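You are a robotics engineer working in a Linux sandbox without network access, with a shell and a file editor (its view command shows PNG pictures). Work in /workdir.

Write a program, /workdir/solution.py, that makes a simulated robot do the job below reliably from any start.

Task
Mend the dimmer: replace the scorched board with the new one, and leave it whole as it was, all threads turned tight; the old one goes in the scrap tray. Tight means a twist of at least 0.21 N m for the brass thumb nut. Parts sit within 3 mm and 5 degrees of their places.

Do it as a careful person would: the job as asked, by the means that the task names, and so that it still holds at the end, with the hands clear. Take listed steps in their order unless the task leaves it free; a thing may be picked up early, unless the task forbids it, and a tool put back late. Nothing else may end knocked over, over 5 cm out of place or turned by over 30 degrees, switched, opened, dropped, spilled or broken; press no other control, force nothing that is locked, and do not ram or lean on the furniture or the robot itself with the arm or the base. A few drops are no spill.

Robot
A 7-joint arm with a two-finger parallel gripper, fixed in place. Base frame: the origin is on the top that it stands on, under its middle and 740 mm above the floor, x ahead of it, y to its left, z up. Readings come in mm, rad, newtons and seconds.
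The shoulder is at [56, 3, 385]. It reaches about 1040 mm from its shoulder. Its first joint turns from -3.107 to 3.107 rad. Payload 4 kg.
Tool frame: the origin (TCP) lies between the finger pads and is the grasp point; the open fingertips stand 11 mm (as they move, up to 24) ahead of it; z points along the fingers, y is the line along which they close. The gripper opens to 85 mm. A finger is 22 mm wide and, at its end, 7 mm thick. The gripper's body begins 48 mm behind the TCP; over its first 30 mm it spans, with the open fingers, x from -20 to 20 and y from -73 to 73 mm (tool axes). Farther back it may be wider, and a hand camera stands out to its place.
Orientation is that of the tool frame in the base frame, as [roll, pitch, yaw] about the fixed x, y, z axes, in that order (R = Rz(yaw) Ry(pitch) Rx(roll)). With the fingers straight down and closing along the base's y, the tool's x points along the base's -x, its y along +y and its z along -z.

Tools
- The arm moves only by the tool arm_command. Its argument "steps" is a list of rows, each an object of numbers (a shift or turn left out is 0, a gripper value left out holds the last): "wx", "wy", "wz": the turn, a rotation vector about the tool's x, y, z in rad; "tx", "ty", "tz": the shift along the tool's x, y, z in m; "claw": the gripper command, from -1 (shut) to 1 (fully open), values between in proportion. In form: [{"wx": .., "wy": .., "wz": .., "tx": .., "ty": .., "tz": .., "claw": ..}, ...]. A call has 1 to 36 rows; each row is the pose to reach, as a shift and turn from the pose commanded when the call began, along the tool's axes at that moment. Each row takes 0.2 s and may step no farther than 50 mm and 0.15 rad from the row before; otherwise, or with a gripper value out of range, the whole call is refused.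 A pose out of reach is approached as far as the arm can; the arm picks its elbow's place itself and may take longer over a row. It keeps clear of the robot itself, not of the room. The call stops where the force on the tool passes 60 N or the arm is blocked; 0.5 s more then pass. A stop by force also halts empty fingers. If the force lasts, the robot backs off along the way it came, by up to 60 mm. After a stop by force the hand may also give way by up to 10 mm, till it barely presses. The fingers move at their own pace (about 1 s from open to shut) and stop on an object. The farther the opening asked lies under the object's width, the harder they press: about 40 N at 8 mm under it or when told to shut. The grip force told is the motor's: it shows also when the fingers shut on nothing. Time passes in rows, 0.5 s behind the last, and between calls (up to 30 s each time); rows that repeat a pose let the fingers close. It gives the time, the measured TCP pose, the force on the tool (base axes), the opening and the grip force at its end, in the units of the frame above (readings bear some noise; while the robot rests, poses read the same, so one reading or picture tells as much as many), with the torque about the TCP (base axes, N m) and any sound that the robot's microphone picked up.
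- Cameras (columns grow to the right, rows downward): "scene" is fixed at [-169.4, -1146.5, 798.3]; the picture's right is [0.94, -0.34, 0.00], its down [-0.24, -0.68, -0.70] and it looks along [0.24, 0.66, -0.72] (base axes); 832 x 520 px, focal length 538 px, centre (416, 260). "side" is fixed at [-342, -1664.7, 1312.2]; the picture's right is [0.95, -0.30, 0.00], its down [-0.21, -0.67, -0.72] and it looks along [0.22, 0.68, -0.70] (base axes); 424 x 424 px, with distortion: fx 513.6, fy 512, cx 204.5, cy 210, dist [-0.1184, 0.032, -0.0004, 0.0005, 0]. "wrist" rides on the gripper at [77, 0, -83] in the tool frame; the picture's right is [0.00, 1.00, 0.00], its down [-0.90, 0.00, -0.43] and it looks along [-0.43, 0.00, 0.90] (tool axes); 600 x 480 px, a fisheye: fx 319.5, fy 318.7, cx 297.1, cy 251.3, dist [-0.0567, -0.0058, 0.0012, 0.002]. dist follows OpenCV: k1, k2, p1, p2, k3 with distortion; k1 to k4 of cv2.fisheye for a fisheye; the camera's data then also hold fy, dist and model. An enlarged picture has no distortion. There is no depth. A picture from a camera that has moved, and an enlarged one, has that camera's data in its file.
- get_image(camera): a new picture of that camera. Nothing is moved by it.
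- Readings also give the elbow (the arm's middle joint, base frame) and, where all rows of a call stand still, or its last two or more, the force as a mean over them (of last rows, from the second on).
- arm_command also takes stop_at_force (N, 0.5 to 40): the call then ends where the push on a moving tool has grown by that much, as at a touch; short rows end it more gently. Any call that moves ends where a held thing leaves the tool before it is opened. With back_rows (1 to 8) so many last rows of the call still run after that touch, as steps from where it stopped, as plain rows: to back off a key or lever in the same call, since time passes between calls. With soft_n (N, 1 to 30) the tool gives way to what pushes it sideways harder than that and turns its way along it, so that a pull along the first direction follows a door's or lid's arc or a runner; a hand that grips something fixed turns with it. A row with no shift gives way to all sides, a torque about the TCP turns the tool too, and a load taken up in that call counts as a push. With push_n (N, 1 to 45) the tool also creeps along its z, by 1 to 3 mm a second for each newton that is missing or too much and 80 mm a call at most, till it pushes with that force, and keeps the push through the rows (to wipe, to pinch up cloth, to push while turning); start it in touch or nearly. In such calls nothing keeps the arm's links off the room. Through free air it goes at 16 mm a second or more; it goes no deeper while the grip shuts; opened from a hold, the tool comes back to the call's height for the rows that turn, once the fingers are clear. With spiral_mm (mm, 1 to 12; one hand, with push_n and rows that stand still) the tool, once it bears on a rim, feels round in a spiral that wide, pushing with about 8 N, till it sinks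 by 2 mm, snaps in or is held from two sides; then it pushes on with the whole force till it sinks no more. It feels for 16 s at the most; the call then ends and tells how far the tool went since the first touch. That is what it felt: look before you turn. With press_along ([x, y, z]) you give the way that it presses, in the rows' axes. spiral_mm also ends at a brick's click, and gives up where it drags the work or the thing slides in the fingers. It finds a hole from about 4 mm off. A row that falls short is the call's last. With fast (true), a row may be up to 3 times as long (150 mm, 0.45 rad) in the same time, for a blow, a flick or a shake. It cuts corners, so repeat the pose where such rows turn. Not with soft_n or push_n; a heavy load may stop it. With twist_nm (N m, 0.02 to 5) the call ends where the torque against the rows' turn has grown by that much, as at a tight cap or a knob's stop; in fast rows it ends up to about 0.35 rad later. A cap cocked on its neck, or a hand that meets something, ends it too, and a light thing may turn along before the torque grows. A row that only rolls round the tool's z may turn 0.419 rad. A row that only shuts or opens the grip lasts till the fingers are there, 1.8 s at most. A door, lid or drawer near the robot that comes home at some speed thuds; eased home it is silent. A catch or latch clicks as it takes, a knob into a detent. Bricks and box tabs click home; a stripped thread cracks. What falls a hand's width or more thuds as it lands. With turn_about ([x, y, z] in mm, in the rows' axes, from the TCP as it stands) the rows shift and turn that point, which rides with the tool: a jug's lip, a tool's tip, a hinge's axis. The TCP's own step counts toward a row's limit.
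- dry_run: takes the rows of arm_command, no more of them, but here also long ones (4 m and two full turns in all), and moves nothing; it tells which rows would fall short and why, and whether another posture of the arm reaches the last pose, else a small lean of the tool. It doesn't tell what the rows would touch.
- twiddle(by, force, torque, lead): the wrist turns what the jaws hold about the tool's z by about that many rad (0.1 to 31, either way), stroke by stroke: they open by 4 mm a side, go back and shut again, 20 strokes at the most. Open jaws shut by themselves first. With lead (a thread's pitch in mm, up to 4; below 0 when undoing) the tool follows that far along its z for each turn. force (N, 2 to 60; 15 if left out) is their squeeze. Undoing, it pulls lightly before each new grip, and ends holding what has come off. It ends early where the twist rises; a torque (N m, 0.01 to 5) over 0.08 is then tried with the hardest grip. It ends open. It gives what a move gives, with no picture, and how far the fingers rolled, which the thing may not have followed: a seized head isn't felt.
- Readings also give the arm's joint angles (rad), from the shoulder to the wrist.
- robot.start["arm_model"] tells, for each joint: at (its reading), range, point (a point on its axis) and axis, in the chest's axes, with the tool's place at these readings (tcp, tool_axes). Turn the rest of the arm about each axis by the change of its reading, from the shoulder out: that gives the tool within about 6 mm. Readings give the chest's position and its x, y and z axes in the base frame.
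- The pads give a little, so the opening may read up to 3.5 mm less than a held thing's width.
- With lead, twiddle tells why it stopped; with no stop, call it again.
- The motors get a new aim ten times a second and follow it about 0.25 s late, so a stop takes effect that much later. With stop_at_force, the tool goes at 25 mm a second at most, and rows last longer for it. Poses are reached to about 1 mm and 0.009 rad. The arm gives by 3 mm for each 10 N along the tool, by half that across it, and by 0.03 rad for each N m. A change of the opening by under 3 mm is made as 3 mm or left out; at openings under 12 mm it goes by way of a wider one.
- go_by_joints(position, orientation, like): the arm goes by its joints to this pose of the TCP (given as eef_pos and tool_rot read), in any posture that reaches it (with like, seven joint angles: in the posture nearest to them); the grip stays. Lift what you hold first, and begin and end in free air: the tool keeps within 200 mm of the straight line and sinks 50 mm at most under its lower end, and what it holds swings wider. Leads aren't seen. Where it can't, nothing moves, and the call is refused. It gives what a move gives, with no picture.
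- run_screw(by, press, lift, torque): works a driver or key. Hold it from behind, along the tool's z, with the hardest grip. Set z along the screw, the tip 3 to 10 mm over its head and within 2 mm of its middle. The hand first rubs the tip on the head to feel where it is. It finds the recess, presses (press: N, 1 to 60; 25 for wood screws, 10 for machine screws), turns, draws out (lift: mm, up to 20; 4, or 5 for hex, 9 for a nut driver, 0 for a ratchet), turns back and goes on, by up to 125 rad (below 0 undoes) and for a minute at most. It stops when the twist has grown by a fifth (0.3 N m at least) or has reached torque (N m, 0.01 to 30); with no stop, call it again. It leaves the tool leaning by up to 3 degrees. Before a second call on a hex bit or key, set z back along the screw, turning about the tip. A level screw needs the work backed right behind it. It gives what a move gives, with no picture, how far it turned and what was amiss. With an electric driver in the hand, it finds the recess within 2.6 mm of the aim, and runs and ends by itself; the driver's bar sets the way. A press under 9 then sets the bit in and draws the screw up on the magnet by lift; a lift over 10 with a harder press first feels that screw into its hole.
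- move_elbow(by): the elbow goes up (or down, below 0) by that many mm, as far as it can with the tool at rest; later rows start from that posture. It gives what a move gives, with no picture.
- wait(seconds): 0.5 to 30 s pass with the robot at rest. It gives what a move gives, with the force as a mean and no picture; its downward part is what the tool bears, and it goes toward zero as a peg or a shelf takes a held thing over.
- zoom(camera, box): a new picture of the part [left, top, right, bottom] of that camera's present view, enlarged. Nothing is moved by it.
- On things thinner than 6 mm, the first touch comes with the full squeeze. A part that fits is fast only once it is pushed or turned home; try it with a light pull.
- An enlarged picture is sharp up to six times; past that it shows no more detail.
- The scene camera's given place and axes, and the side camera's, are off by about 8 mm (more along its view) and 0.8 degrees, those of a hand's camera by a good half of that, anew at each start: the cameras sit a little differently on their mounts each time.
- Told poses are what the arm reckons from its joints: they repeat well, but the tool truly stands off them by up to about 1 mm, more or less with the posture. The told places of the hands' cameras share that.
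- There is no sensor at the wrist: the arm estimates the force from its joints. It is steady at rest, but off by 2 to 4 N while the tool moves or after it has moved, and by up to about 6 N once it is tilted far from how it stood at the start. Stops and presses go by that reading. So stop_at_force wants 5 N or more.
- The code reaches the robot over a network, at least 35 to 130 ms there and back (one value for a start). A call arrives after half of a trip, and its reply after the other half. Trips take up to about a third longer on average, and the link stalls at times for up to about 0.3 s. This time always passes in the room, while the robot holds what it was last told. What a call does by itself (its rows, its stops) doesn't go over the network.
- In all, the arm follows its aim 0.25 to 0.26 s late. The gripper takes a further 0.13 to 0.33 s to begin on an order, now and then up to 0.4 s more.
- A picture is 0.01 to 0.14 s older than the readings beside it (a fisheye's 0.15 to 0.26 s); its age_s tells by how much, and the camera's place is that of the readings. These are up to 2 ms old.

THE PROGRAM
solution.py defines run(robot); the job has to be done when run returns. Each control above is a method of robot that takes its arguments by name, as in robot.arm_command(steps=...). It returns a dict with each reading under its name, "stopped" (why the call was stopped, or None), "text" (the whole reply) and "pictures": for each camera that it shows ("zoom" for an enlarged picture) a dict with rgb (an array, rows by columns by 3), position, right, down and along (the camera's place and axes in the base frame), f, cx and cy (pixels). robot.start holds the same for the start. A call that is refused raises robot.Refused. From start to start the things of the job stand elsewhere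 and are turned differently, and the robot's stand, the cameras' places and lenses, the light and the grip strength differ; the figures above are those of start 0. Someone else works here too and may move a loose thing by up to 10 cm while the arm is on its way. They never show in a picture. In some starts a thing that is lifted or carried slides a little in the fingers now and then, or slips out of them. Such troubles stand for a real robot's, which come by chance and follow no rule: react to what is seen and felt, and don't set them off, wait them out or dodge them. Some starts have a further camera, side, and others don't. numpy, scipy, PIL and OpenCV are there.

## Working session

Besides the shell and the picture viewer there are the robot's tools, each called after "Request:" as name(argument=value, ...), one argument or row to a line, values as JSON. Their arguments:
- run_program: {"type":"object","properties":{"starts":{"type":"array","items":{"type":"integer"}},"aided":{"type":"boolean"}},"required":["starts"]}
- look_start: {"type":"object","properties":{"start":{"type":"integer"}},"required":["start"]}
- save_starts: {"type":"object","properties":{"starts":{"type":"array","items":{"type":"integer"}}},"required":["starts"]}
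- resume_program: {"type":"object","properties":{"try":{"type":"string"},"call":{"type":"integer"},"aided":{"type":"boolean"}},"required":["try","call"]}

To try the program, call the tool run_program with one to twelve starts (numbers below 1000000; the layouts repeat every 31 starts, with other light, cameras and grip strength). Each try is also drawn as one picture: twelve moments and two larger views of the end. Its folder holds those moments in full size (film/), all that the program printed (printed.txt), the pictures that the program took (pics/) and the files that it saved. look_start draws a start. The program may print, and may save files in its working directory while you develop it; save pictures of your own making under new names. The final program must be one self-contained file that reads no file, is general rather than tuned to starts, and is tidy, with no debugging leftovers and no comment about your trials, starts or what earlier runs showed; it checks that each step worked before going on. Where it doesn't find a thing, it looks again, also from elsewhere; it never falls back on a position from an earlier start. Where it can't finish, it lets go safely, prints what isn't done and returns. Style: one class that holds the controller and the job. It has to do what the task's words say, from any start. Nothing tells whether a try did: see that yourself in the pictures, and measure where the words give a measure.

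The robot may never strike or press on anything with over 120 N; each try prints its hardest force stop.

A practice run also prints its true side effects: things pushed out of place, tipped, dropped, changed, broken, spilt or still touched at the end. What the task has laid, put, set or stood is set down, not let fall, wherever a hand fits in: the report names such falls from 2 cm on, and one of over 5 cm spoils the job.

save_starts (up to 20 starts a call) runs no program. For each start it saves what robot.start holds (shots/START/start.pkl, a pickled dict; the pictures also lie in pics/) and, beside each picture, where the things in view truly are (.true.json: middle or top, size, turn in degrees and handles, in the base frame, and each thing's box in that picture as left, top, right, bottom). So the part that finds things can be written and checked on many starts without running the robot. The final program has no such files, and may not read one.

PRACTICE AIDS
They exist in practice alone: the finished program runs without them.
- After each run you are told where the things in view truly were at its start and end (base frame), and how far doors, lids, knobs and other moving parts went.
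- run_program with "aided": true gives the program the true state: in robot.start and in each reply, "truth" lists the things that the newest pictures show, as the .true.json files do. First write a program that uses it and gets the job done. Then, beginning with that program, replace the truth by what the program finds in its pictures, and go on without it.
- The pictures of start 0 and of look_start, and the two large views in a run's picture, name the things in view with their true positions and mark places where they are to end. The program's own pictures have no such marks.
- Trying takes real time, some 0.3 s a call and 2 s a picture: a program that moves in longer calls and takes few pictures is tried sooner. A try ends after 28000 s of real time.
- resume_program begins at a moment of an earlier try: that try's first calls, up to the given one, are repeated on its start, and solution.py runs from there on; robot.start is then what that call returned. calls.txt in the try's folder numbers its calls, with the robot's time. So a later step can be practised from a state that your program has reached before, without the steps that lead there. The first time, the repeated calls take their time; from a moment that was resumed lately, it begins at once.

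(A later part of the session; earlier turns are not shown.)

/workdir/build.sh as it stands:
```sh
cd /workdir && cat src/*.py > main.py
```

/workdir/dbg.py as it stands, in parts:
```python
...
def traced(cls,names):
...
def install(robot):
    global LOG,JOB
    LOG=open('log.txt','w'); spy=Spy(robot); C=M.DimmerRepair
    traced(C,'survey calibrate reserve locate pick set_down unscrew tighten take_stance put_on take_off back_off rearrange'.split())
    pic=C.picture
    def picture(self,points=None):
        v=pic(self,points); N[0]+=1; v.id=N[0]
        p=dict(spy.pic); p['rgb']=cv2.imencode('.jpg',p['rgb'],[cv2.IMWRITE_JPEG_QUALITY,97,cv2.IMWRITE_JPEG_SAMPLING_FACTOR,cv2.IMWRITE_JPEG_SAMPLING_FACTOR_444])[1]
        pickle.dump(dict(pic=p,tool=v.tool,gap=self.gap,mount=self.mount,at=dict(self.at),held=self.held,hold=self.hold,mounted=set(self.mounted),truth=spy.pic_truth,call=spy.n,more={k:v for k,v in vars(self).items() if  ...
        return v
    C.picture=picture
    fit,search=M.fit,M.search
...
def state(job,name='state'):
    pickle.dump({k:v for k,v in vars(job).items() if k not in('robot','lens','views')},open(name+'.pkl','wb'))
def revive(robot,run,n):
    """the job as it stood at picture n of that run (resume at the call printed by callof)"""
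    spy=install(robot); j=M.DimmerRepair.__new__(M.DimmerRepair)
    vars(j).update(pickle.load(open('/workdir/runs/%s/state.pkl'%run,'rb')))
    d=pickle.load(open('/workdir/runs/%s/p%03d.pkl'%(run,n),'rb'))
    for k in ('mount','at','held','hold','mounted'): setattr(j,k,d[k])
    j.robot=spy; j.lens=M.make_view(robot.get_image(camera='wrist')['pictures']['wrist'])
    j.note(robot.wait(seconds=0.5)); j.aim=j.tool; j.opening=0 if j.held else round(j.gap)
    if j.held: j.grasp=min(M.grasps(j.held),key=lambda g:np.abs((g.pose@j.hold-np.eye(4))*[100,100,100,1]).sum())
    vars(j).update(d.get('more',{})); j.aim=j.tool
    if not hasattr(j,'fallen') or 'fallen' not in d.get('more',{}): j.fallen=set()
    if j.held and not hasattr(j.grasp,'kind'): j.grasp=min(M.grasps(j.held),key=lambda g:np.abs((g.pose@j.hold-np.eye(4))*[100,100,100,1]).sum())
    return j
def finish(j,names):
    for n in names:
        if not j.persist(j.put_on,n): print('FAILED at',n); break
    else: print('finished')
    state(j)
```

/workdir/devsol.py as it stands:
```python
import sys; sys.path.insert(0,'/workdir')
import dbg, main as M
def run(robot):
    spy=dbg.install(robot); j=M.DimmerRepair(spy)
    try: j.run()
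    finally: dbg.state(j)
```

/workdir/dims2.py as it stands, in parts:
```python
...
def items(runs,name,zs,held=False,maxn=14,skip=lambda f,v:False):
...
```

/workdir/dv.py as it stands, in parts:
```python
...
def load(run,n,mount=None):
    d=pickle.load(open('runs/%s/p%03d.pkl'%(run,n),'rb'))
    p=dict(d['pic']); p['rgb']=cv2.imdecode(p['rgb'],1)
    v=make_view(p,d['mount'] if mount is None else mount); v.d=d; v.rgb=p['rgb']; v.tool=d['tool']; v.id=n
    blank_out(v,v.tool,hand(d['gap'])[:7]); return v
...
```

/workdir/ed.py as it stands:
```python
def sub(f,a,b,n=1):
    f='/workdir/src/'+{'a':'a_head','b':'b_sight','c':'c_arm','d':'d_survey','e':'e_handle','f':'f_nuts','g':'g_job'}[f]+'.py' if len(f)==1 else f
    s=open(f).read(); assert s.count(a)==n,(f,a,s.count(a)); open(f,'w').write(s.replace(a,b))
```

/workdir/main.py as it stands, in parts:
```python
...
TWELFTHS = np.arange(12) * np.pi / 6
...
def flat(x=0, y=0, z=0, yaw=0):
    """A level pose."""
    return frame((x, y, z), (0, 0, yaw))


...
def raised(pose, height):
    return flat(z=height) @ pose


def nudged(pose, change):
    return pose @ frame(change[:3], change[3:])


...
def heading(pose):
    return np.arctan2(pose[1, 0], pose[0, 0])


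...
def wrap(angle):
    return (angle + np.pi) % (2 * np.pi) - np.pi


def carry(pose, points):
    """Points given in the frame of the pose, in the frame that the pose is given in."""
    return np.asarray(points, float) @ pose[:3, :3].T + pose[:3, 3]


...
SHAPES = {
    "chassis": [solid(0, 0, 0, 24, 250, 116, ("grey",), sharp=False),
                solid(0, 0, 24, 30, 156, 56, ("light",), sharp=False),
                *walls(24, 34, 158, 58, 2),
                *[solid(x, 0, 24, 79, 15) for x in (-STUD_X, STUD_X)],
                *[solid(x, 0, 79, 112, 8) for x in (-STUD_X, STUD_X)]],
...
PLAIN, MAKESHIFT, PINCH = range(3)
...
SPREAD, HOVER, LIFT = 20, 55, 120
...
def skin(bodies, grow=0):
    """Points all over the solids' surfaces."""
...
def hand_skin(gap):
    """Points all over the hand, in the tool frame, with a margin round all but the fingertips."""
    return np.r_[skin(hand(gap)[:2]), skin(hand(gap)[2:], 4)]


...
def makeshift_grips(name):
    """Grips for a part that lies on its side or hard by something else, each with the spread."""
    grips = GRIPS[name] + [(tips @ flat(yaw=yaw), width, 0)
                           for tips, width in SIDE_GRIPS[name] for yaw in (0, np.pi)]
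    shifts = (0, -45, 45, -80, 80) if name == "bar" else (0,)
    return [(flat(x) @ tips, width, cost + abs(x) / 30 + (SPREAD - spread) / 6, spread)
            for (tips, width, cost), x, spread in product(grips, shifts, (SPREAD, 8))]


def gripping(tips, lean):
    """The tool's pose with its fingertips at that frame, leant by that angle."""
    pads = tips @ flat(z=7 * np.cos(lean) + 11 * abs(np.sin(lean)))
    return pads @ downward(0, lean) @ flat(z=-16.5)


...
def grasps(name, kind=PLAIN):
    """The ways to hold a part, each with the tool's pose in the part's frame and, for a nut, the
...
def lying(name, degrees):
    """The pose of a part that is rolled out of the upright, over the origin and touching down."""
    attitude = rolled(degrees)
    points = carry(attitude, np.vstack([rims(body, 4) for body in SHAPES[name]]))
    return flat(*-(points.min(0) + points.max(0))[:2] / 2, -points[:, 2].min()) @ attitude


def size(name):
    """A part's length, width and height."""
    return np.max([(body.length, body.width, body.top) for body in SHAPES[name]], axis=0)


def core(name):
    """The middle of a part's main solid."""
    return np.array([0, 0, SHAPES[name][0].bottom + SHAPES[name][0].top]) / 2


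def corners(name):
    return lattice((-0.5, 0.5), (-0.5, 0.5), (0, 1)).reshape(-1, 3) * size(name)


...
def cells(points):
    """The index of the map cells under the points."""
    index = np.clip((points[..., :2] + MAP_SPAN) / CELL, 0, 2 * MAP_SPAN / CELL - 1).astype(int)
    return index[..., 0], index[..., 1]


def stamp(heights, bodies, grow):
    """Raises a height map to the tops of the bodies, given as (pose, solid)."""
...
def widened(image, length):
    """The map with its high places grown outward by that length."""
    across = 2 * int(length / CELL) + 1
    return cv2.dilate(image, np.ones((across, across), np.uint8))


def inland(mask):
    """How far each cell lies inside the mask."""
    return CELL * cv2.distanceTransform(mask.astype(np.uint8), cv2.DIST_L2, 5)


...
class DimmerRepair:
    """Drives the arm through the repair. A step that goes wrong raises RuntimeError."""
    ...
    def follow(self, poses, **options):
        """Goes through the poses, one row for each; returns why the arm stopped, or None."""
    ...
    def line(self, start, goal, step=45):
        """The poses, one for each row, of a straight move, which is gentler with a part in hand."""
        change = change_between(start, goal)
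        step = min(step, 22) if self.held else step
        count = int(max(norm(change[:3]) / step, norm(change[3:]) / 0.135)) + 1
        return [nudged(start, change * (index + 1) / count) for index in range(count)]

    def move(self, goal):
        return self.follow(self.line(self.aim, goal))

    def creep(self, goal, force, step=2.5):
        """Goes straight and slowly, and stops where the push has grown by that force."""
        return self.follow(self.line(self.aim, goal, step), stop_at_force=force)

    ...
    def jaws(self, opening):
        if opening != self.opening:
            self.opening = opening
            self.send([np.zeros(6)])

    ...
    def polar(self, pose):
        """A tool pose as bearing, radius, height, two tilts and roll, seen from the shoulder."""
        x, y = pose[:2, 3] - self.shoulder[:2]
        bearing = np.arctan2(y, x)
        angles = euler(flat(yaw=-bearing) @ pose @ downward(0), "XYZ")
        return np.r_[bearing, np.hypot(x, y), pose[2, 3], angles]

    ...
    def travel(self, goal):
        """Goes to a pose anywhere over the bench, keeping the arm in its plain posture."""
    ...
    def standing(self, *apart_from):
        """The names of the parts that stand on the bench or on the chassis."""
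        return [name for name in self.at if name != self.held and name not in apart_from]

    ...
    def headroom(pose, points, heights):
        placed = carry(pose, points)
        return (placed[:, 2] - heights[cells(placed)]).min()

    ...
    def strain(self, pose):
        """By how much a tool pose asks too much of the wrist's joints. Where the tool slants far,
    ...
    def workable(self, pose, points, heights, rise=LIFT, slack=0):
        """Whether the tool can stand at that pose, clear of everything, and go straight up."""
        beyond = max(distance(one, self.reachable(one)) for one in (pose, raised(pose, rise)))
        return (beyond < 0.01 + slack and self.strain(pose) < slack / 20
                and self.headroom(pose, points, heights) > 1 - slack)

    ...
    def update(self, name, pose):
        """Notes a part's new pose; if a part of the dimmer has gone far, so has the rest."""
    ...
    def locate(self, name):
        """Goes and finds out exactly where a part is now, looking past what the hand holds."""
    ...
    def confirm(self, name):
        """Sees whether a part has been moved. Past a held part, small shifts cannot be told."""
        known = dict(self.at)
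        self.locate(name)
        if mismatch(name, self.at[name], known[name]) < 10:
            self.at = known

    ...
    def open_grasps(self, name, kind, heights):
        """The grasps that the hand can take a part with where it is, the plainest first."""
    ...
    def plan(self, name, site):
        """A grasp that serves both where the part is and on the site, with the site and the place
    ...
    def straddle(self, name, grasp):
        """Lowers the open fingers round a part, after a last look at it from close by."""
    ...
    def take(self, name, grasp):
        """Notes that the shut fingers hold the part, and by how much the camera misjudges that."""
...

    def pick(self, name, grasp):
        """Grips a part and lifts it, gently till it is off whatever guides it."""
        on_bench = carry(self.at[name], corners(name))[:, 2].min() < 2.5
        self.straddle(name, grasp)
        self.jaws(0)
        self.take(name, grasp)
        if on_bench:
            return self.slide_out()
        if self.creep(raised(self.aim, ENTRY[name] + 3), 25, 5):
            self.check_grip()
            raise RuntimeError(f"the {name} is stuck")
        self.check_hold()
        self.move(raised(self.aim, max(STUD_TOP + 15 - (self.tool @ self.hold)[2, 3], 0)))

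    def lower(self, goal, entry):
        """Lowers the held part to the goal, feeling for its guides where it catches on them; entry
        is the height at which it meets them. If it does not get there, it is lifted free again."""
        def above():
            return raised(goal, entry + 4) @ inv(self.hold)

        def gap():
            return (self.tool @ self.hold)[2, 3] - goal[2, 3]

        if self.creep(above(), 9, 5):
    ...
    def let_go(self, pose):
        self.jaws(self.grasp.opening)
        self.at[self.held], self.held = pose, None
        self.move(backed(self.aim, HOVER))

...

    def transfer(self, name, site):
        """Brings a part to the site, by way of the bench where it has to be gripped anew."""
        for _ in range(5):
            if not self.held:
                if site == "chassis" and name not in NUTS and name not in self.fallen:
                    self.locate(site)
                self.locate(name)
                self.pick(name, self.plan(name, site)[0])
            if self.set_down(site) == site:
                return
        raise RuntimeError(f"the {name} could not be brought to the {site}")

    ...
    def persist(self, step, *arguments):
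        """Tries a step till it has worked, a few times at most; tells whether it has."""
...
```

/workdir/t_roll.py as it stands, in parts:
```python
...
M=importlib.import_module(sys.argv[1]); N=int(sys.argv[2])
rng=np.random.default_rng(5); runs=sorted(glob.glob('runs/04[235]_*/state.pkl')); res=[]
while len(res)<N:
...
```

```bash
cd /workdir; cp solution.py final053.py; python - <<'E'
import pickle
print(pickle.load(open('/workdir/runs/052_start137/p060.pkl','rb'))['call'])
E
cat > solution.py <<'E'
import sys; sys.path.insert(0,'/workdir')
import dbg, numpy as np, main as M
def slide(j,name,shift,push,step):
    top=M.carry(j.at[name],(0,0,M.size(name)[2]))
    tool=M.gripping(M.flat(*top,j.polar(j.at[name])[0]),0)
    j.jaws(0); j.travel(M.raised(tool,10)); j.creep(M.raised(tool,-6),5,1.25)
    r=j.follow(j.line(j.aim,M.flat(*shift)@j.aim,step),push_n=push)
    j.move(M.raised(j.aim,55)); j.jaws(50)
    was=j.at[name]; j.at[name]=M.flat(*shift)@was; j.locate(name)
    print(name,push,step,r,'asked',np.round(shift,0),'got',(j.at[name]-was)[:2,3].round(1),'turn %.1f'%np.degrees(M.wrap(M.heading(j.at[name])-M.heading(was))))
def run(robot):
    j=dbg.revive(robot,'052_start137',60)
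    side=j.at['bar'][:3,1]
    slide(j,'bar',-25*side,5,3)
    slide(j,'bar',25*side,9,3)
    slide(j,'bar',-25*side,7,8)
    j.locate('first nut'); slide(j,'first nut',np.array([20,0,0]),7,3)
    dbg.state(j)
E
```

```text
299
```

Request:
resume_program(
  try="052_start137",
  call=299,
  aided=true,
)

```text
start 137: the program ran to its end; ended at 590 s after 50 calls; force stops 0; side effects: none; picture: runs/054_start137/film.png
truly, at the start (base frame, mm): dimmer chassis middle [482.0, 189.0, 57.0], turned -4.0 degrees; new board middle [188.0, 246.0, 24.0], turned -9.0 degrees; vented cover middle [482.0, 189.0, 72.0], turned -4.0 degrees; brass thumb nut middle [388.0, 195.0, 103.0], turned -4.0 degrees; brass thumb nut middle [576.0, 183.0, 103.0], turned -4.0 degrees; scrap top [779.0, 129.0, 4.0], turned -30.0 degrees
truly, at the end (base frame, mm): dimmer chassis middle [482.0, 189.0, 57.0], turned -4.0 degrees; new board middle [482.0, 189.0, 54.0], turned -4.0 degrees; orange retaining bar middle [297.0, 135.0, 6.0], turned -100.0 degrees; vented cover middle [478.0, 27.0, 48.0], turned 0.0 degrees; brass thumb nut middle [657.0, 63.0, 8.0], turned 46.0 degrees; brass thumb nut middle [315.0, 278.0, 8.0], turned 142.0 degrees; scorched board middle [767.0, 135.0, 28.0], turned -29.0 degrees; scrap top [779.0, 129.0, 4.0], turned -30.0 degrees; scrap tray middle [779.0, 129.0, 13.0], turned -30.0 degrees; leaflet middle [535.0, 432.0, 133.0], turned -14.0 degrees
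bar 5 3 None asked [-25.   4.  -0.] got [0.3 0.6] turn -0.4
bar 9 3 None asked [25. -4.  0.] got [ 0.3 -0.2] turn -0.1
bar 7 8 None asked [-25.   4.  -0.] got [-0.5  0.4] turn -0.0
first nut 7 3 None asked [20  0  0] got [-0.6 -0. ] turn 0.0
```

```bash
cd /workdir; python - <<'E'
from ed import sub
sub('a','shifts = (0, -45, 45, -80, 80) if','shifts = (0, -45, 45, -80, 80, -95, 95) if')
sub('e','''    def lower(self, goal, entry):
''','''    def shoves(self, name, heights):
        """The pushes along the bench that are open to a part and to the shut fingers behind it,
        the shortest first: each as the tool's first pose and the shift."""
        pose, body, points = self.at[name], skin(SHAPES[name]), hand_skin(0)
        crowded, slim = self.heights(shrink=24), -widened(-heights, 6)
        slim[inland(self.bench) < 20] = 999
        for length, turn in product((50, 80, 110), TWELFTHS[::3]):
            way = flat(*carry(pose, core(name))[:2], 3, heading(pose) + turn)
            shifts = [flat(*along * way[:3, 0]) for along in np.linspace(0, length, 9)]
            if min(self.headroom(shift @ pose, body, slim) for shift in shifts) < -3:
                continue
            behind = carry(inv(way) @ pose, body)[:, 0].min() - 18
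            for lean, side, yaw in product((0, -0.4, 0.4), (0, -6, 6), (0, np.pi)):
                tool = gripping(way @ flat(behind, side, 0, yaw), lean)
                if self.workable(tool, points, crowded) and all(
                        self.workable(shift @ tool, points, heights) for shift in shifts):
                    yield tool, shifts[-1]
                    break

    def shove(self, name):
        """Pushes a part that leaves the fingers no room to where it leaves some, if it can be."""
        pose, heights = self.at[name], self.heights(name, shrink=24)
        for tool, shift in list(self.shoves(name, heights)):
            self.at[name] = shift @ pose
            freed = any(self.open_grasps(name, MAKESHIFT, heights))
            self.at[name] = pose
            if freed:
                self.jaws(0)
                self.travel(raised(tool, HOVER))
                if not self.creep(tool, 8, 5):
                    self.creep(shift @ tool, 8, 5)
                    self.at[name] = flat(*(self.aim - tool)[:2, 3]) @ pose
                self.move(raised(self.aim, HOVER))
                return

    def lower(self, goal, entry):
''')
sub('e','''        on_bench = carry(self.at[name], corners(name))[:, 2].min() < 2.5
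        self.straddle(name, grasp)
        self.jaws(0)
        self.take(name, grasp)
        if on_bench:
''','''        self.straddle(name, grasp)
        self.jaws(0)
        self.take(name, grasp)
        if self.on_bench(name):
''')
sub('e','''    def pick(self, name, grasp):
''','''    def on_bench(self, name):
        return carry(self.at[name], corners(name))[:, 2].min() < 2.5

    def pick(self, name, grasp):
''')
sub('e','''    def transfer(self, name, site):
''','''    def fetch(self, name, site):
        """Finds a part and picks it up for the site; a hemmed-in one is pushed out for next time."""
        self.locate(name)
        try:
            grasp = self.plan(name, site)[0]
        except RuntimeError:
            if self.on_bench(name):
                self.shove(name)
            raise
        self.pick(name, grasp)

    def transfer(self, name, site):
''')
sub('e','''                self.locate(name)
                self.pick(name, self.plan(name, site)[0])
''','''                self.fetch(name, site)
''')
E
sh build.sh; awk 'length>100{print FILENAME": "FNR}' main.py
cat > t_hem.py <<'E'
"""offline: parts lying flush against something; can they be planned, directly or after a shove?"""
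import sys,glob,pickle,time,collections,numpy as np, main as M
N=int(sys.argv[1]); names=sys.argv[2].split(',')
rng=np.random.default_rng(5); runs=sorted(glob.glob('runs/05[2]_*/state.pkl')+glob.glob('runs/04[235]_*/state.pkl')); res=[]
while len(res)<N:
    f=runs[rng.integers(len(runs))]; S=pickle.load(open(f,'rb')); P=sorted(glob.glob(f.replace('state.pkl','p*.pkl')))
    d=pickle.load(open(P[rng.integers(22,len(P))],'rb'))
    if not d['held'] or not any(n in d['held'] for n in names): continue
    j=M.DimmerRepair.__new__(M.DimmerRepair); vars(j).update(S); j.at=dict(d['at']); j.mounted=set(d['mounted']); name=d['held']; j.held=None
    roll=[0,0,90,-90][rng.integers(4)]; j.fallen={name} if roll else set()
    bodies=j.bodies(j.standing(name))+[(M.flat(),b) for b in M.STAND]
    H=M.stamp(-M.widened(-j.ground,12),bodies,-0.6)
    way=j.at['chassis']@M.flat(rng.uniform(-90,90),0,0,rng.integers(2)*np.pi+rng.normal()*0.05)@M.flat(0,-150)
    body=M.skin(M.SHAPES[name]); hit=False
    for s in range(0,300):
        T=way@M.flat(0,s)@M.lying(name,roll); pts=M.carry(T,body)
        if not j.bench[M.cells(T[:3,3])]: break
        if (H[M.cells(pts)]>pts[:,2]+1).any(): hit=s>0; break
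    if not hit: continue
    j.at[name]=way@M.flat(0,s-1)@M.lying(name,roll)
    def send(changes,**o): j.aim=j.tool=M.nudged(j.aim,changes[-1])
    j.send=send; j.travel=lambda g: setattr(j,'aim',g)
    t=time.time(); r='NONE'
    for k in range(3):
        try: g,_,goal=j.plan(name,'bench'); r='shoves %d'%k; break
        except RuntimeError:
            was=j.at[name]; j.shove(name)
            if was is j.at[name]: break
    res.append((name[-5:],roll!=0,r,time.time()-t))
    if r=='NONE': print(f,name,roll,M.carry(M.inv(j.at['chassis']),j.at[name][:3,3]).round(),j.polar(j.at[name])[:2].round(1))
for k,v in sorted(collections.Counter(r[:3] for r in res).items()): print(k,v)
print('time',np.percentile([r[3] for r in res],[50,90,100]).round(1))
E
timeout 550 python t_hem.py 40 bar
```

```text
main.py: 1589
runs/045_start114/state.pkl bar -90 [-23. -75.  12.] [  0.  393.9]
runs/042_start80/state.pkl bar 90 [ 16. -64.  12.] [  0.  389.9]
runs/042_start86/state.pkl bar 0 [ 25. -76.   0.] [2.000e-01 4.396e+02]
runs/043_start103/state.pkl bar 0 [ 43. -79.   0.] [  0.7 524.9]
runs/042_start86/state.pkl bar -90 [-24.  78.  12.] [  0.5 493.6]
runs/052_start142/state.pkl bar -90 [ 38. -76.  12.] [ -0.  409.1]
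runs/045_start117/state.pkl bar -90 [ 6. 75. 12.] [5.000e-01 5.124e+02]
runs/042_start94/state.pkl bar 90 [ 38. -63.  12.] [ -0.9 536.9]
runs/045_start118/state.pkl bar 0 [ 18. -73.   0.] [ -1.5 594.9]
runs/042_start87/state.pkl bar 0 [ 10. -81.  -0.] [ -1.5 605. ]
runs/042_start86/state.pkl bar 0 [ 30. -73.  -0.] [2.000e-01 4.464e+02]
runs/045_start110/state.pkl bar 0 [-40. -73.   0.] [-2.000e-01  3.394e+02]
runs/045_start111/state.pkl bar 0 [ 17. -80.  -0.] [ -0.  388.2]
runs/043_start103/state.pkl bar 90 [ -6. -62.  12.] [  0.7 473.9]
runs/043_start104/state.pkl bar 0 [ 27. -73.   0.] [  1.2 577.8]
runs/043_start101/state.pkl bar 0 [-41.  73.  -0.] [  1.  575.6]
runs/045_start110/state.pkl bar 0 [ 24. -74.   0.] [-2.000e-01  4.021e+02]
runs/045_start114/state.pkl bar -90 [ -4. -79.  12.] [ -0.  409.9]
runs/042_start86/state.pkl bar -90 [-18.  74.  12.] [  0.5 494.5]
runs/045_start118/state.pkl bar 0 [-29. -74.   0.] [ -1.5 638.7]
runs/042_start86/state.pkl bar 0 [-33.  73.   0.] [  0.5 483.5]
runs/043_start104/state.pkl bar 0 [ 30. -74.   0.] [  1.2 575.2]
runs/042_start96/state.pkl bar 0 [-21. -78.   0.] [-3.000e-01  3.041e+02]
('bar', False, 'NONE') 14
('bar', False, 'shoves 0') 7
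('bar', True, 'NONE') 9
('bar', True, 'shoves 0') 10
time [1.8 4.7 5.2]
```

```bash
cd /workdir; python - <<'E'
from ed import sub
sub('e','[:2], 3, heading(pose) + turn)','[:2], 5, heading(pose) + turn)')
sub('e','''"""Finds a part and picks it up for the site; a hemmed-in one is pushed out for next time."""''','''"""Finds a part and picks it up for the site. One that is hemmed in is only pushed out."""''')
E
sh build.sh; awk 'length>100{print FILENAME": "FNR}' main.py; timeout 550 python t_hem.py 40 bar
```

```text
runs/045_start114/state.pkl bar -90 [-23. -75.  12.] [  0.  393.9]
runs/042_start80/state.pkl bar 90 [ 16. -64.  12.] [  0.  389.9]
runs/042_start86/state.pkl bar 0 [ 25. -76.   0.] [2.000e-01 4.396e+02]
runs/043_start103/state.pkl bar 0 [ 43. -79.   0.] [  0.7 524.9]
runs/042_start86/state.pkl bar -90 [-24.  78.  12.] [  0.5 493.6]
runs/052_start142/state.pkl bar -90 [ 38. -76.  12.] [ -0.  409.1]
runs/045_start117/state.pkl bar -90 [ 6. 75. 12.] [5.000e-01 5.124e+02]
runs/042_start94/state.pkl bar 90 [ 38. -63.  12.] [ -0.9 536.9]
runs/045_start118/state.pkl bar 0 [ 18. -73.   0.] [ -1.5 594.9]
runs/042_start87/state.pkl bar 0 [ 10. -81.  -0.] [ -1.5 605. ]
runs/042_start86/state.pkl bar 0 [ 30. -73.  -0.] [2.000e-01 4.464e+02]
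runs/045_start110/state.pkl bar 0 [-40. -73.   0.] [-2.000e-01  3.394e+02]
runs/045_start111/state.pkl bar 0 [ 17. -80.  -0.] [ -0.  388.2]
runs/043_start103/state.pkl bar 90 [ -6. -62.  12.] [  0.7 473.9]
runs/043_start104/state.pkl bar 0 [ 27. -73.   0.] [  1.2 577.8]
runs/043_start101/state.pkl bar 0 [-41.  73.  -0.] [  1.  575.6]
runs/045_start110/state.pkl bar 0 [ 24. -74.   0.] [-2.000e-01  4.021e+02]
runs/045_start114/state.pkl bar -90 [ -4. -79.  12.] [ -0.  409.9]
runs/042_start86/state.pkl bar -90 [-18.  74.  12.] [  0.5 494.5]
runs/045_start118/state.pkl bar 0 [-29. -74.   0.] [ -1.5 638.7]
runs/042_start86/state.pkl bar 0 [-33.  73.   0.] [  0.5 483.5]
runs/043_start104/state.pkl bar 0 [ 30. -74.   0.] [  1.2 575.2]
runs/042_start96/state.pkl bar 0 [-21. -78.   0.] [-3.000e-01  3.041e+02]
('bar', False, 'NONE') 14
('bar', False, 'shoves 0') 7
('bar', True, 'NONE') 9
('bar', True, 'shoves 0') 10
time [1.8 4.9 5.4]
```

```bash
cd /workdir; cat > /tmp/d.py <<'E'
import sys; sys.path.insert(0,'/workdir')
import pickle,numpy as np, main as M
from main import *
S=pickle.load(open('/workdir/runs/052_start137/state.pkl','rb')); d=pickle.load(open('/workdir/runs/052_start137/p060.pkl','rb'))
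j=M.DimmerRepair.__new__(M.DimmerRepair); vars(j).update(S); j.at=dict(d['at']); j.mounted=set(d['mounted']); j.held=None; j.fallen=set()
name='bar'; j.at[name]=j.at['chassis']@flat(10,71)
self=j; heights=j.heights(name,shrink=24)
pose, body, points = self.at[name], skin(SHAPES[name]), hand_skin(0)
crowded, slim = self.heights(shrink=24), -widened(-heights, 6)
for turn in TWELFTHS[::3]:
    way = flat(*carry(pose, core(name))[:2], 5, heading(pose) + turn)
    shifts = [flat(*along * way[:3, 0]) for along in np.linspace(0, 50, 9)]
    print('turn',turn,[round(self.headroom(shift @ pose, body, slim),1) for shift in shifts])
    behind = carry(inv(way) @ pose, body)[:, 0].min() - 18
    for lean, side, yaw in product((0,), (0, -6, 6), (0, np.pi)):
        tool = gripping(way @ flat(behind, side, 0, yaw), lean)
        P=carry(shifts[-1]@tool,points); k=np.argmin(P[:,2]-heights[cells(P)])
        print(side,round(yaw),round(self.headroom(tool,points,crowded),1),[round(self.headroom(s@tool,points,heights),1) for s in shifts[::4]],round(self.strain(tool),2),points[k].round())
E
python /tmp/d.py
```

```text
turn 0.0 [np.float64(0.0), np.float64(0.0), np.float64(0.0), np.float64(0.0), np.float64(0.0), np.float64(0.0), np.float64(0.0), np.float64(0.0), np.float64(0.0)]
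0 0 -39.5 [np.float64(-39.5), np.float64(-39.5), np.float64(-19.0)] -1.68 [-11.  10.  24.]
0 3 -39.5 [np.float64(-39.5), np.float64(-39.5), np.float64(-19.0)] -0.08 [-11. -10.  24.]
-6 0 -39.5 [np.float64(-39.5), np.float64(-39.5), np.float64(-24.5)] -1.69 [-14.  44. -24.]
-6 3 -39.5 [np.float64(-39.5), np.float64(-39.5), np.float64(-24.5)] -0.07 [ 14. -44. -24.]
6 0 -39.5 [np.float64(-39.5), np.float64(-39.5), np.float64(-6.5)] -1.67 [-23.  77. -44.]
6 3 -39.5 [np.float64(-39.5), np.float64(-39.5), np.float64(-6.5)] -0.09 [ 23. -77. -44.]
turn 1.5707963267948966 [np.float64(0.0), np.float64(0.0), np.float64(0.0), np.float64(0.0), np.float64(0.0), np.float64(0.0), np.float64(0.0), np.float64(0.0), np.float64(0.0)]
0 0 -29.0 [np.float64(-29.0), np.float64(-19.0), np.float64(5.0)] -1.43 [-11. -10.  24.]
0 3 -29.0 [np.float64(-29.0), np.float64(-19.0), np.float64(5.0)] -0.33 [-11. -10.  24.]
-6 0 -29.0 [np.float64(-29.0), np.float64(-19.0), np.float64(0.5)] -1.42 [104.  18. -62.]
-6 3 -29.0 [np.float64(-29.0), np.float64(-19.0), np.float64(5.0)] -0.34 [-11. -10.  24.]
6 0 -29.0 [np.float64(-29.0), np.float64(-19.0), np.float64(5.0)] -1.44 [-11. -10.  24.]
6 3 -29.0 [np.float64(-29.0), np.float64(-19.0), np.float64(5.0)] -0.32 [-11. -10.  24.]
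turn 3.141592653589793 [np.float64(0.0), np.float64(0.0), np.float64(0.0), np.float64(0.0), np.float64(0.0), np.float64(0.0), np.float64(0.0), np.float64(0.0), np.float64(0.0)]
0 0 3.0 [np.float64(3.0), np.float64(-39.5), np.float64(-39.5)] 0.2 [-14. -77. -44.]
0 3 3.0 [np.float64(3.0), np.float64(-39.5), np.float64(-39.5)] -1.96 [  5.  69. -44.]
-6 0 3.0 [np.float64(3.0), np.float64(-39.5), np.float64(-39.5)] 0.2 [-14. -77. -44.]
-6 3 3.0 [np.float64(3.0), np.float64(-39.5), np.float64(-39.5)] -1.95 [  5.  77. -44.]
6 0 -19.0 [np.float64(-19.0), np.float64(-39.5), np.float64(-39.5)] 0.21 [-14. -69. -44.]
6 3 -19.0 [np.float64(-19.0), np.float64(-39.5), np.float64(-39.5)] -1.97 [ 14.  61. -44.]
turn 4.71238898038469 [np.float64(0.0), np.float64(-24.0), np.float64(-24.0), np.float64(-24.0), np.float64(-24.0), np.float64(-24.0), np.float64(-32.0), np.float64(-32.0), np.float64(-32.0)]
0 0 5.0 [np.float64(5.0), np.float64(3.0), np.float64(-19.0)] -0.23 [-11. -10.  24.]
0 3 -89.5 [np.float64(-89.5), np.float64(3.0), np.float64(-19.0)] -1.53 [-11. -10.  24.]
-6 0 5.0 [np.float64(5.0), np.float64(3.0), np.float64(-19.0)] -0.22 [ -4. -10.  24.]
-6 3 -79.5 [np.float64(-79.5), np.float64(3.0), np.float64(-19.0)] -1.53 [-11. -10.  24.]
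6 0 5.0 [np.float64(5.0), np.float64(3.0), np.float64(-19.0)] -0.24 [-11. -10.  24.]
6 3 -89.5 [np.float64(-89.5), np.float64(3.0), np.float64(-19.0)] -1.52 [-11. -10.  24.]
```

```bash
cd /workdir; python - <<'E'
from ed import sub
sub('e','product((0, -0.4, 0.4), (0, -6, 6), (0, np.pi)):','product((0, -0.4, 0.4), (0, -6, 6, -11, 11), TWELFTHS[::3]):')
E
sh build.sh; awk 'length>100{print FILENAME": "FNR}' main.py; timeout 550 python t_hem.py 40 bar
```

```text
runs/043_start103/state.pkl bar 0 [ 43. -79.   0.] [  0.7 524.9]
runs/045_start117/state.pkl bar -90 [ 6. 75. 12.] [5.000e-01 5.124e+02]
runs/042_start86/state.pkl bar 0 [ 30. -73.  -0.] [2.000e-01 4.464e+02]
runs/043_start101/state.pkl bar 0 [-41.  73.  -0.] [  1.  575.6]
('bar', False, 'NONE') 3
('bar', False, 'shoves 0') 7
('bar', False, 'shoves 1') 11
('bar', True, 'NONE') 1
('bar', True, 'shoves 0') 10
('bar', True, 'shoves 1') 8
time [ 3.2  8.4 14.1]
```

```bash
cd /workdir; (timeout 560 python t_hem.py 24 board,cover > /tmp/h1.txt 2>&1 &) ; timeout 560 python t_hem.py 24 nut; sleep 20; cat /tmp/h1.txt
cat > hem.py <<'E'
"""practice set-up: lays the bar beside the chassis and pushes it flush against it"""
import dbg, numpy as np, main as M, drops
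def flush(j,spy,x,side,roll=0):
    name='bar'; j.locate('chassis'); j.locate(name); C=j.at['chassis']; H=j.heights(name,shrink=24)
    spots=[C@M.flat(x,side*100,0,k) for k in (0,np.pi)]
    for g in M.grasps(name):
        ok=[s for s in spots if j.workable(s@g.pose,M.hand_skin(g.opening),H)]
        if ok and j.workable(j.at[name]@g.pose,M.hand_skin(g.opening),H): break
    else: raise ValueError('no set-up')
    j.pick(name,g); j.travel(M.raised(ok[0],55)@M.inv(j.hold)); j.lower(ok[0],0); j.let_go(ok[0])
    j.jaws(0)
    way=C@M.flat(x,side*130,5,side*np.pi/2)
    tool=M.gripping(way,0)
    if abs(j.polar(tool)[5])>2.45: tool=M.gripping(way@M.flat(yaw=np.pi/2),0)
    j.travel(M.raised(tool,55)); j.move(tool)
    j.creep(M.flat(*-35*way[:3,0])@tool,6,4); j.move(M.flat(*5*way[:3,0])@j.aim); j.move(M.raised(j.aim,60)); j.jaws(50)
    j.at[name]=M.flat(*-29*way[:3,0])@ok[0]
E
cat > solution.py <<'E'
import sys; sys.path.insert(0,'/workdir')
import dbg, numpy as np, main as M, hem
def run(robot):
    j=dbg.revive(robot,'052_start137',60); dbg.traced(M.DimmerRepair,['shove'])
    for x,side in ((5,1),(-53,1),(-20,1)):
        hem.flush(j,j.robot,x,side); j.locate('bar'); print('bar at',M.carry(M.inv(j.at['chassis']),j.at['bar'][:3,3]).round(1))
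        ok=j.persist(j.transfer,'bar','bench'); print(ok,j.robot.n); dbg.state(j)
        if not ok: return
    dbg.finish(j,['bar'])
E
```

```text
('d nut', False, 'shoves 0') 8
('d nut', True, 'shoves 0') 7
('t nut', False, 'shoves 0') 5
('t nut', True, 'shoves 0') 4
time [ 2.5  7.3 12.5]
runs/045_start111/state.pkl old board 0 [-170.  -89.   -0.] [ -0.  201.4]
('board', False, 'NONE') 1
('board', False, 'shoves 0') 5
('board', True, 'shoves 0') 12
('cover', False, 'shoves 0') 1
('cover', True, 'shoves 0') 5
time [1.6 4.6 8.8]
```

Request:
resume_program(
  try="052_start137",
  call=299,
  aided=true,
)

```text
start 137: the program ran to its end; ended at 941 s after 273 calls; force stops 0; side effects: none; picture: runs/055_start137/film.png
truly, at the start (base frame, mm): dimmer chassis middle [482.0, 189.0, 57.0], turned -4.0 degrees; new board middle [188.0, 246.0, 24.0], turned -9.0 degrees; vented cover middle [482.0, 189.0, 72.0], turned -4.0 degrees; brass thumb nut middle [388.0, 195.0, 103.0], turned -4.0 degrees; brass thumb nut middle [576.0, 183.0, 103.0], turned -4.0 degrees; scrap top [779.0, 129.0, 4.0], turned -30.0 degrees
truly, at the end (base frame, mm): dimmer chassis middle [482.0, 189.0, 57.0], turned -4.0 degrees; new board middle [482.0, 189.0, 54.0], turned -4.0 degrees; orange retaining bar middle [481.0, 189.0, 85.0], turned -4.0 degrees; vented cover middle [478.0, 27.0, 48.0], turned 0.0 degrees; brass thumb nut middle [657.0, 63.0, 8.0], turned 46.0 degrees; brass thumb nut middle [315.0, 278.0, 8.0], turned 142.0 degrees; scorched board middle [767.0, 135.0, 28.0], turned -29.0 degrees; scrap top [779.0, 129.0, 4.0], turned -30.0 degrees; leaflet middle [535.0, 432.0, 133.0], turned -14.0 degrees; scrap tray middle [779.0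, 129.0, 13.0], turned -30.0 degrees
bar at [ 6.9 72.  -0. ]
Trouble: there is no way to move the bar.
True 78
bar at [-51.8  70.7  -0. ]
True 149
bar at [11.  72.2 -0. ]
Trouble: there is no way to move the bar.
True 230
finished
```

```bash
cd /workdir; grep -v "miss \[" runs/055_start137/log.txt | grep -A42 "shove bar" | cut -c1-175 | head -48; grep -E "planned|lowered|HELD|!!" runs/055_start137/log.txt | cut -c1-150
```

```text
[  51] shove bar
[  54]   #44 arm_com 1  t 597.2 [520.3, 259.0, 179.0] F [0.0, -0.4, 0.4] gap 0.0 27.8 q [ 0.73  0.77  0.37  1.52 -0.33  0.91 -0.31] 
[  56]   #45 arm_com 19  t 601.6 [370.6, 275.2, 82.7] F [0.2, 0.3, 0.7] gap 0.0 27.8 q [ 0.71  0.78 -0.02  1.97  0.03  0.39  0.75] 
[  57]   #46 arm_com 11 {'stop_at_force': 8} t 604.4 [370.8, 275.3, 28.1] F [-0.2, 0.7, 0.6] gap 0.0 28.0 q [ 0.71  0.92 -0.02  1.96  0.04  0.26  0.75] 
[  60]   #47 arm_com 11 {'stop_at_force': 8} t 607.2 [420.1, 271.4, 29.1] F [-3.0, -0.9, 0.9] gap 0.0 27.7 q [ 0.64  0.94 -0.01  1.84  0.02  0.36  0.85] 
[  60]   #48 arm_com 2  t 608.1 [420.9, 271.6, 84.5] F [-0.3, 0.0, 0.3] gap 0.0 28.5 q [ 0.63  0.82 -0.02  1.85  0.02  0.48  0.84] 
[  60] back_off
[  61]   #49 arm_com 1  t 609.7 [420.6, 271.5, 83.6] F [1.4, 0.8, -0.4] gap 49.6 0.0 q [ 0.63  0.82 -0.02  1.85  0.02  0.48  0.84] 
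[  62]   #50 arm_com 8 {'stop_at_force': 25} t 611.9 [420.7, 271.4, 124.0] F [0.0, 0.7, -0.4] gap 49.6 0.1 q [ 0.62  0.73 -0.03  1.84  0.03  0.57  0.84] 
[  62] locate bar
[  64]   #51 arm_com 18  t 616.2 [570.1, 255.7, 179.0] F [0.9, 0.2, 0.5] gap 49.6 0.0 q [ 0.66  0.85  0.37  1.35 -0.33  1.   -0.29] 
[  66]  fit p007 bar  q 0.91 n 128 [535.26 255.96   0.    -3.74] change [-7.39 -2.31 -0.    0.   -0.   -0.05]
[  68] planned bar kind 1 cost 3.2 tilt 0 -> 0
[  68] pick bar
[  69]   #54 arm_com 1  t 620.9 [570.1, 255.8, 178.9] F [-0.8, 0.1, -0.1] gap 44.5 0.1 q [ 0.66  0.85  0.37  1.35 -0.33  1.   -0.29] 
[  70]   #55 arm_com 6  t 622.7 [630.9, 249.7, 82.3] F [0.9, 0.6, 1.5] gap 44.8 0.1 q [ 0.56  1.1   0.32  1.14 -0.35  0.95 -0.26] 
[  72]  fit p008 bar  q 0.94 n 146 [535.09 256.13   0.    -3.7 ] change [-0.18  0.16 -0.   -0.   -0.    0.04]
[  73]   #58 arm_com 1  t 625.0 [630.8, 249.4, 54.5] F [-0.6, -0.8, -0.4] gap 44.5 0.2 q [ 0.55  1.14  0.31  1.14 -0.36  0.91 -0.26] 
[  73]   #59 arm_com 1  t 625.7 [630.6, 249.5, 54.5] F [-0.4, -0.6, -0.2] gap 44.5 0.0 q [ 0.55  1.14  0.31  1.14 -0.36  0.91 -0.26] 
[  74]   #60 arm_com 6 {'stop_at_force': 10} t 627.5 [630.0, 250.0, 26.7] F [0.9, -0.6, 0.9] gap 44.5 0.0 q [ 0.55  1.19  0.3   1.14 -0.37  0.87 -0.25] 
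[  74]   #61 arm_com 1  t 628.2 [629.9, 250.0, 26.5] F [0.8, -0.4, 0.9] gap 44.5 0.0 q [ 0.55  1.19  0.3   1.14 -0.37  0.87 -0.25] 
[  76]   #62 arm_com 1  t 629.8 [629.8, 250.1, 26.6] F [1.3, -0.1, 1.2] gap 24.0 35.6 q [ 0.55  1.19  0.3   1.14 -0.37  0.87 -0.25] 
[  78]  fit p009 bar HELD q 0.86 n 75 [534.44 256.06   0.52  -3.52] change [-0.93 -0.18  0.37 -0.02  0.83  0.12]
[  78]  fit p009 bar HELD q 0.76 n 81 [534.46 256.07   0.48  -3.53] change [-0.91 -0.17  0.33 -0.02  0.8   0.1 ]
[  78] set_down bench
[  78] planned bar kind 1 cost 3.2 tilt 0 -> 0
[  84]   #65 arm_com 20  t 636.5 [435.1, 147.5, 151.1] F [1.7, -1.2, 0.0] gap 24.0 36.1 q [ 0.67  0.63  0.42  2.01 -0.45  0.59 -0.47] 
[  88]   #66 arm_com 16  t 640.5 [311.5, 82.5, 81.6] F [-0.7, -1.2, -0.3] gap 24.0 35.2 q [ 0.28  0.71 -0.05  2.46 -1.05 -0.04 -0.5 ] 
[  90]  fit p010 bar HELD q 0.75 n 83 [278.74 172.44  55.05 -70.11] change [-1.06 -0.05 -0.4   0.    0.57  0.06]
[  90]  fit p010 bar HELD q 0.77 n 83 [278.95 171.87  54.64 -70.13] change [-0.45 -0.04 -0.81  0.01 -0.37  0.04]
[  93]   #69 arm_com 11 {'stop_at_force': 9} t 644.6 [311.2, 82.9, 30.3] F [-0.5, -0.1, 0.1] gap 24.0 36.3 q [ 0.06  0.94 -0.33  2.44 -0.89 -0.33 -0.62] 
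[  94]   #70 arm_com 1  t 645.3 [311.4, 82.7, 30.6] F [0.8, -0.6, 0.6] gap 24.0 36.0 q [ 0.06  0.94 -0.33  2.44 -0.89 -0.33 -0.62] 
[  94]   #71 arm_com 1  t 646.1 [311.5, 82.7, 30.6] F [0.7, -0.6, 0.6] gap 24.0 35.6 q [ 0.06  0.94 -0.33  2.44 -0.89 -0.33 -0.62] 
[  95]   #72 arm_com 1  t 646.8 [312.2, 82.0, 31.6] F [-0.4, 0.1, -2.3] gap 24.0 35.3 q [ 0.06  0.93 -0.32  2.44 -0.89 -0.33 -0.61] 
[  95]   #73 arm_com 1  t 647.6 [312.0, 82.1, 31.5] F [-0.3, 0.3, -2.0] gap 24.0 35.8 q [ 0.06  0.93 -0.32  2.44 -0.89 -0.33 -0.61] 
[  97]   #74 arm_com 9 {'stop_at_force': 5} t 649.2 [311.8, 81.8, 26.9] F [0.4, 0.3, -0.3] gap 24.0 36.0 q [ 0.05  0.95 -0.33  2.44 -0.88 -0.34 -0.62] ["stopped in row 5: the 
[  97] lowered bar 0 True gap 0.2 [279. 171.   0. -70.]
[  97]   #75 arm_com 1  t 650.4 [311.8, 81.8, 26.9] F [0.6, 0.4, -0.2] gap 44.5 0.1 q [ 0.05  0.95 -0.33  2.44 -0.88 -0.34 -0.62] 
[  98]   #76 arm_com 2  t 651.5 [312.0, 82.1, 82.5] F [0.0, -2.0, -0.2] gap 44.5 0.0 q [ 0.25  0.7  -0.08  2.46 -1.04 -0.05 -0.49] 
[  99]  fit p011 bar  q 0.92 n 146 [278.66 170.8   -0.   -69.62] change [ 0.07 -0.39 -0.    0.   -0.    0.38]
[  99] locate chassis
[ 101]   #79 arm_com 14  t 656.5 [509.4, 188.2, 200.0] F [0.4, -0.4, 0.4] gap 44.5 0.0 q [ 0.64  0.67  0.38  1.67 -0.29  0.87 -0.21] 
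[ 103]  fit p012 chassis  q 0.72 n 354 [481.52 189.25   0.    -3.62] change [-0.03 -0.11  0.   -0.    0.   -0.01]
--
[ 218] shove bar
[ 220]   #191 arm_com 1  t 825.2 [524.8, 259.0, 178.8] F [-1.1, 0.3, 0.2] gap 0.0 28.0 q [ 0.61  0.76  0.18  1.51 -0.16  0.89 -0.42] 
[ 223]   #192 arm_com 19  t 829.6 [374.5, 271.5, 83.2] F [0.1, -0.2, 1.9] gap 0.0 27.9 q [ 0.61  0.79 -0.14  1.96  0.24  0.41  0.6 ] 
[ 224]   #193 arm_com 11 {'stop_at_force': 8} t 832.3 [374.6, 271.3, 29.3] F [0.2, -0.1, 1.9] gap 0.0 28.1 q [ 0.64  0.92 -0.09  1.96  0.26  0.28  0.58] 
[  22]  fit p004 bar HELD q 0.91 n 93 [ 296.83  135.32   -0.01 -100.33] change [ 2.05  0.13 -0.    0.01  0.38  0.14]
[  22]  fit p004 bar HELD q 0.91 n 93 [ 296.83  135.32   -0.01 -100.33] change [ 2.05  0.13 -0.    0.01  0.38  0.14]
[  31] lowered bar 0 True gap 2.4 [492.84 288.84   0.    -3.61]
[  68] planned bar kind 1 cost 3.2 tilt 0 -> 0
[  78]  fit p009 bar HELD q 0.86 n 75 [534.44 256.06   0.52  -3.52] change [-0.93 -0.18  0.37 -0.02  0.83  0.12]
[  78]  fit p009 bar HELD q 0.76 n 81 [534.46 256.07   0.48  -3.53] change [-0.91 -0.17  0.33 -0.02  0.8   0.1 ]
[  78] planned bar kind 1 cost 3.2 tilt 0 -> 0
[  90]  fit p010 bar HELD q 0.75 n 83 [278.74 172.44  55.05 -70.11] change [-1.06 -0.05 -0.4   0.    0.57  0.06]
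[  90]  fit p010 bar HELD q 0.77 n 83 [278.95 171.87  54.64 -70.13] change [-0.45 -0.04 -0.81  0.01 -0.37  0.04]
[  97] lowered bar 0 True gap 0.2 [279. 171.   0. -70.]
[ 118]  fit p015 bar HELD q 0.93 n 120 [278.97 170.01  -0.52 -69.59] change [ 0.43  0.05 -0.53  0.02  0.43 -0.27]
[ 118]  fit p015 bar HELD q 0.93 n 120 [278.97 170.01  -0.52 -69.59] change [ 0.43  0.05 -0.53  0.02  0.43 -0.27]
[ 128] lowered bar 0 True gap 2.1 [434.95 292.39   0.    -3.62]
[ 143] planned bar kind 1 cost 3.2 tilt 0 -> 0
[ 153]  fit p019 bar HELD q 0.89 n 66 [432.74 263.74  -1.94  -3.47] change [-1.55  0.07 -1.79  0.   -0.14 -0.03]
[ 153]  fit p019 bar HELD q 0.89 n 66 [432.74 263.74  -1.94  -3.47] change [-1.54  0.07 -1.79  0.   -0.14 -0.03]
[ 154] planned bar kind 1 cost 3.2 tilt 0 -> 0
[ 162]  fit p020 bar HELD q 0.90 n 68 [297.21 135.79  55.08 -89.74] change [-0.62 -0.12 -0.2  -0.   -0.53 -0.08]
[ 162]  fit p020 bar HELD q 0.90 n 68 [297.21 135.79  55.08 -89.74] change [-0.62 -0.12 -0.2  -0.   -0.53 -0.08]
[ 168] lowered bar 0 True gap 0.7 [297. 135.   0. -90.]
[ 188]  fit p025 bar HELD q 0.91 n 92 [297.49 135.95  -0.11 -89.42] change [-0.04  0.08 -0.16  0.    0.68  0.15]
[ 188]  fit p025 bar HELD q 0.91 n 92 [297.49 135.96  -0.11 -89.42] change [-0.04  0.08 -0.16  0.    0.68  0.15]
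[ 197] lowered bar 0 True gap 0.1 [467.76 290.26   0.    -3.62]
[ 234] planned bar kind 1 cost 3.2 tilt 0 -> 0
[ 245]  fit p032 bar HELD q 0.79 n 82 [538.07 258.01  -0.34  -2.53] change [-0.88  0.32 -0.47 -0.01  0.42 -0.2 ]
[ 245]  fit p032 bar HELD q 0.79 n 82 [538.07 258.01  -0.34  -2.53] change [-0.88  0.32 -0.47 -0.01  0.42 -0.2 ]
[ 245] planned bar kind 1 cost 3.2 tilt 0 -> 0
[ 257]  fit p033 bar HELD q 0.74 n 98 [278.79 173.26  47.64 -69.94] change [-0.35  0.15 -8.07 -0.   -3.99 -0.07]
[ 257]  fit p033 bar HELD q 0.76 n 98 [278.96 172.81  47.54 -69.95] change [ 0.13  0.16 -8.17  0.   -4.55 -0.08]
[ 264] lowered bar 0 True gap -0.1 [279. 171.   0. -70.]
[ 285]  fit p038 bar HELD q 0.91 n 92 [279.9  172.8    0.25 -70.18] change [-0.67  0.07  0.11  0.    0.65  0.08]
[ 285]  fit p038 bar HELD q 0.91 n 92 [279.9  172.8    0.25 -70.18] change [-0.67  0.07  0.1   0.    0.65  0.08]
[ 301]  fit p042 bar HELD q 0.91 n 92 [480.53 189.27 143.4   -3.33] change [-0.77 -0.01 -0.2   0.01  0.45  0.04]
[ 301]  fit p042 bar HELD q 0.91 n 92 [480.53 189.27 143.4   -3.33] change [-0.77 -0.01 -0.2   0.01  0.45  0.04]
[ 311] lowered bar 34 True gap -0.1 [481.59 189.15  79.    -3.62]
```

View /workdir/runs/055_start137/film.png

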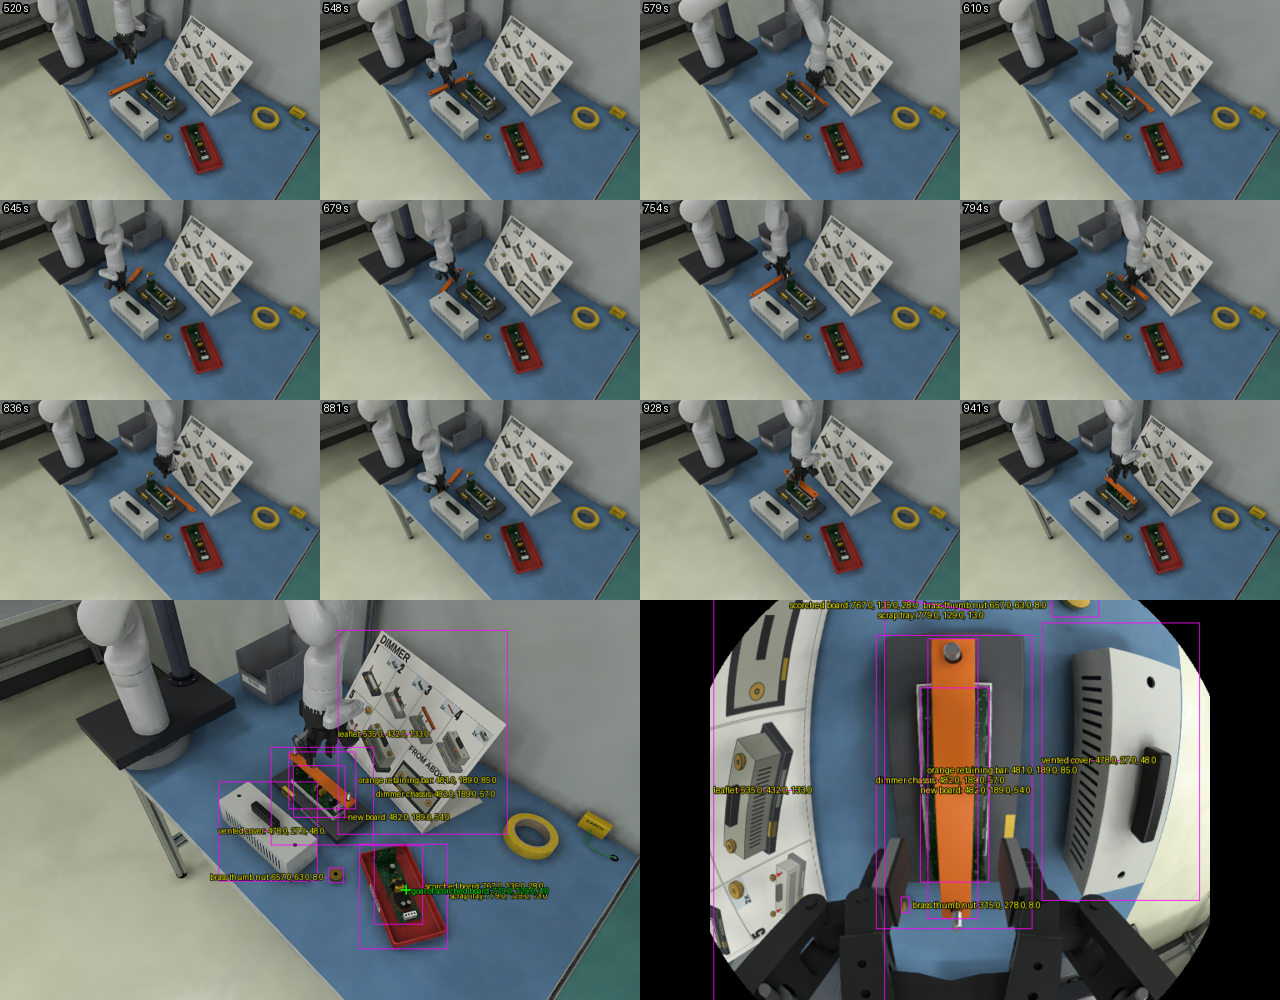

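```bash
cd /workdir; cp main.py old056.py; cp devsol.py solution.py; sed -i "s/take_off back_off rearrange'/take_off back_off rearrange shove'/" dbg.py
```

```text
(no output)
```

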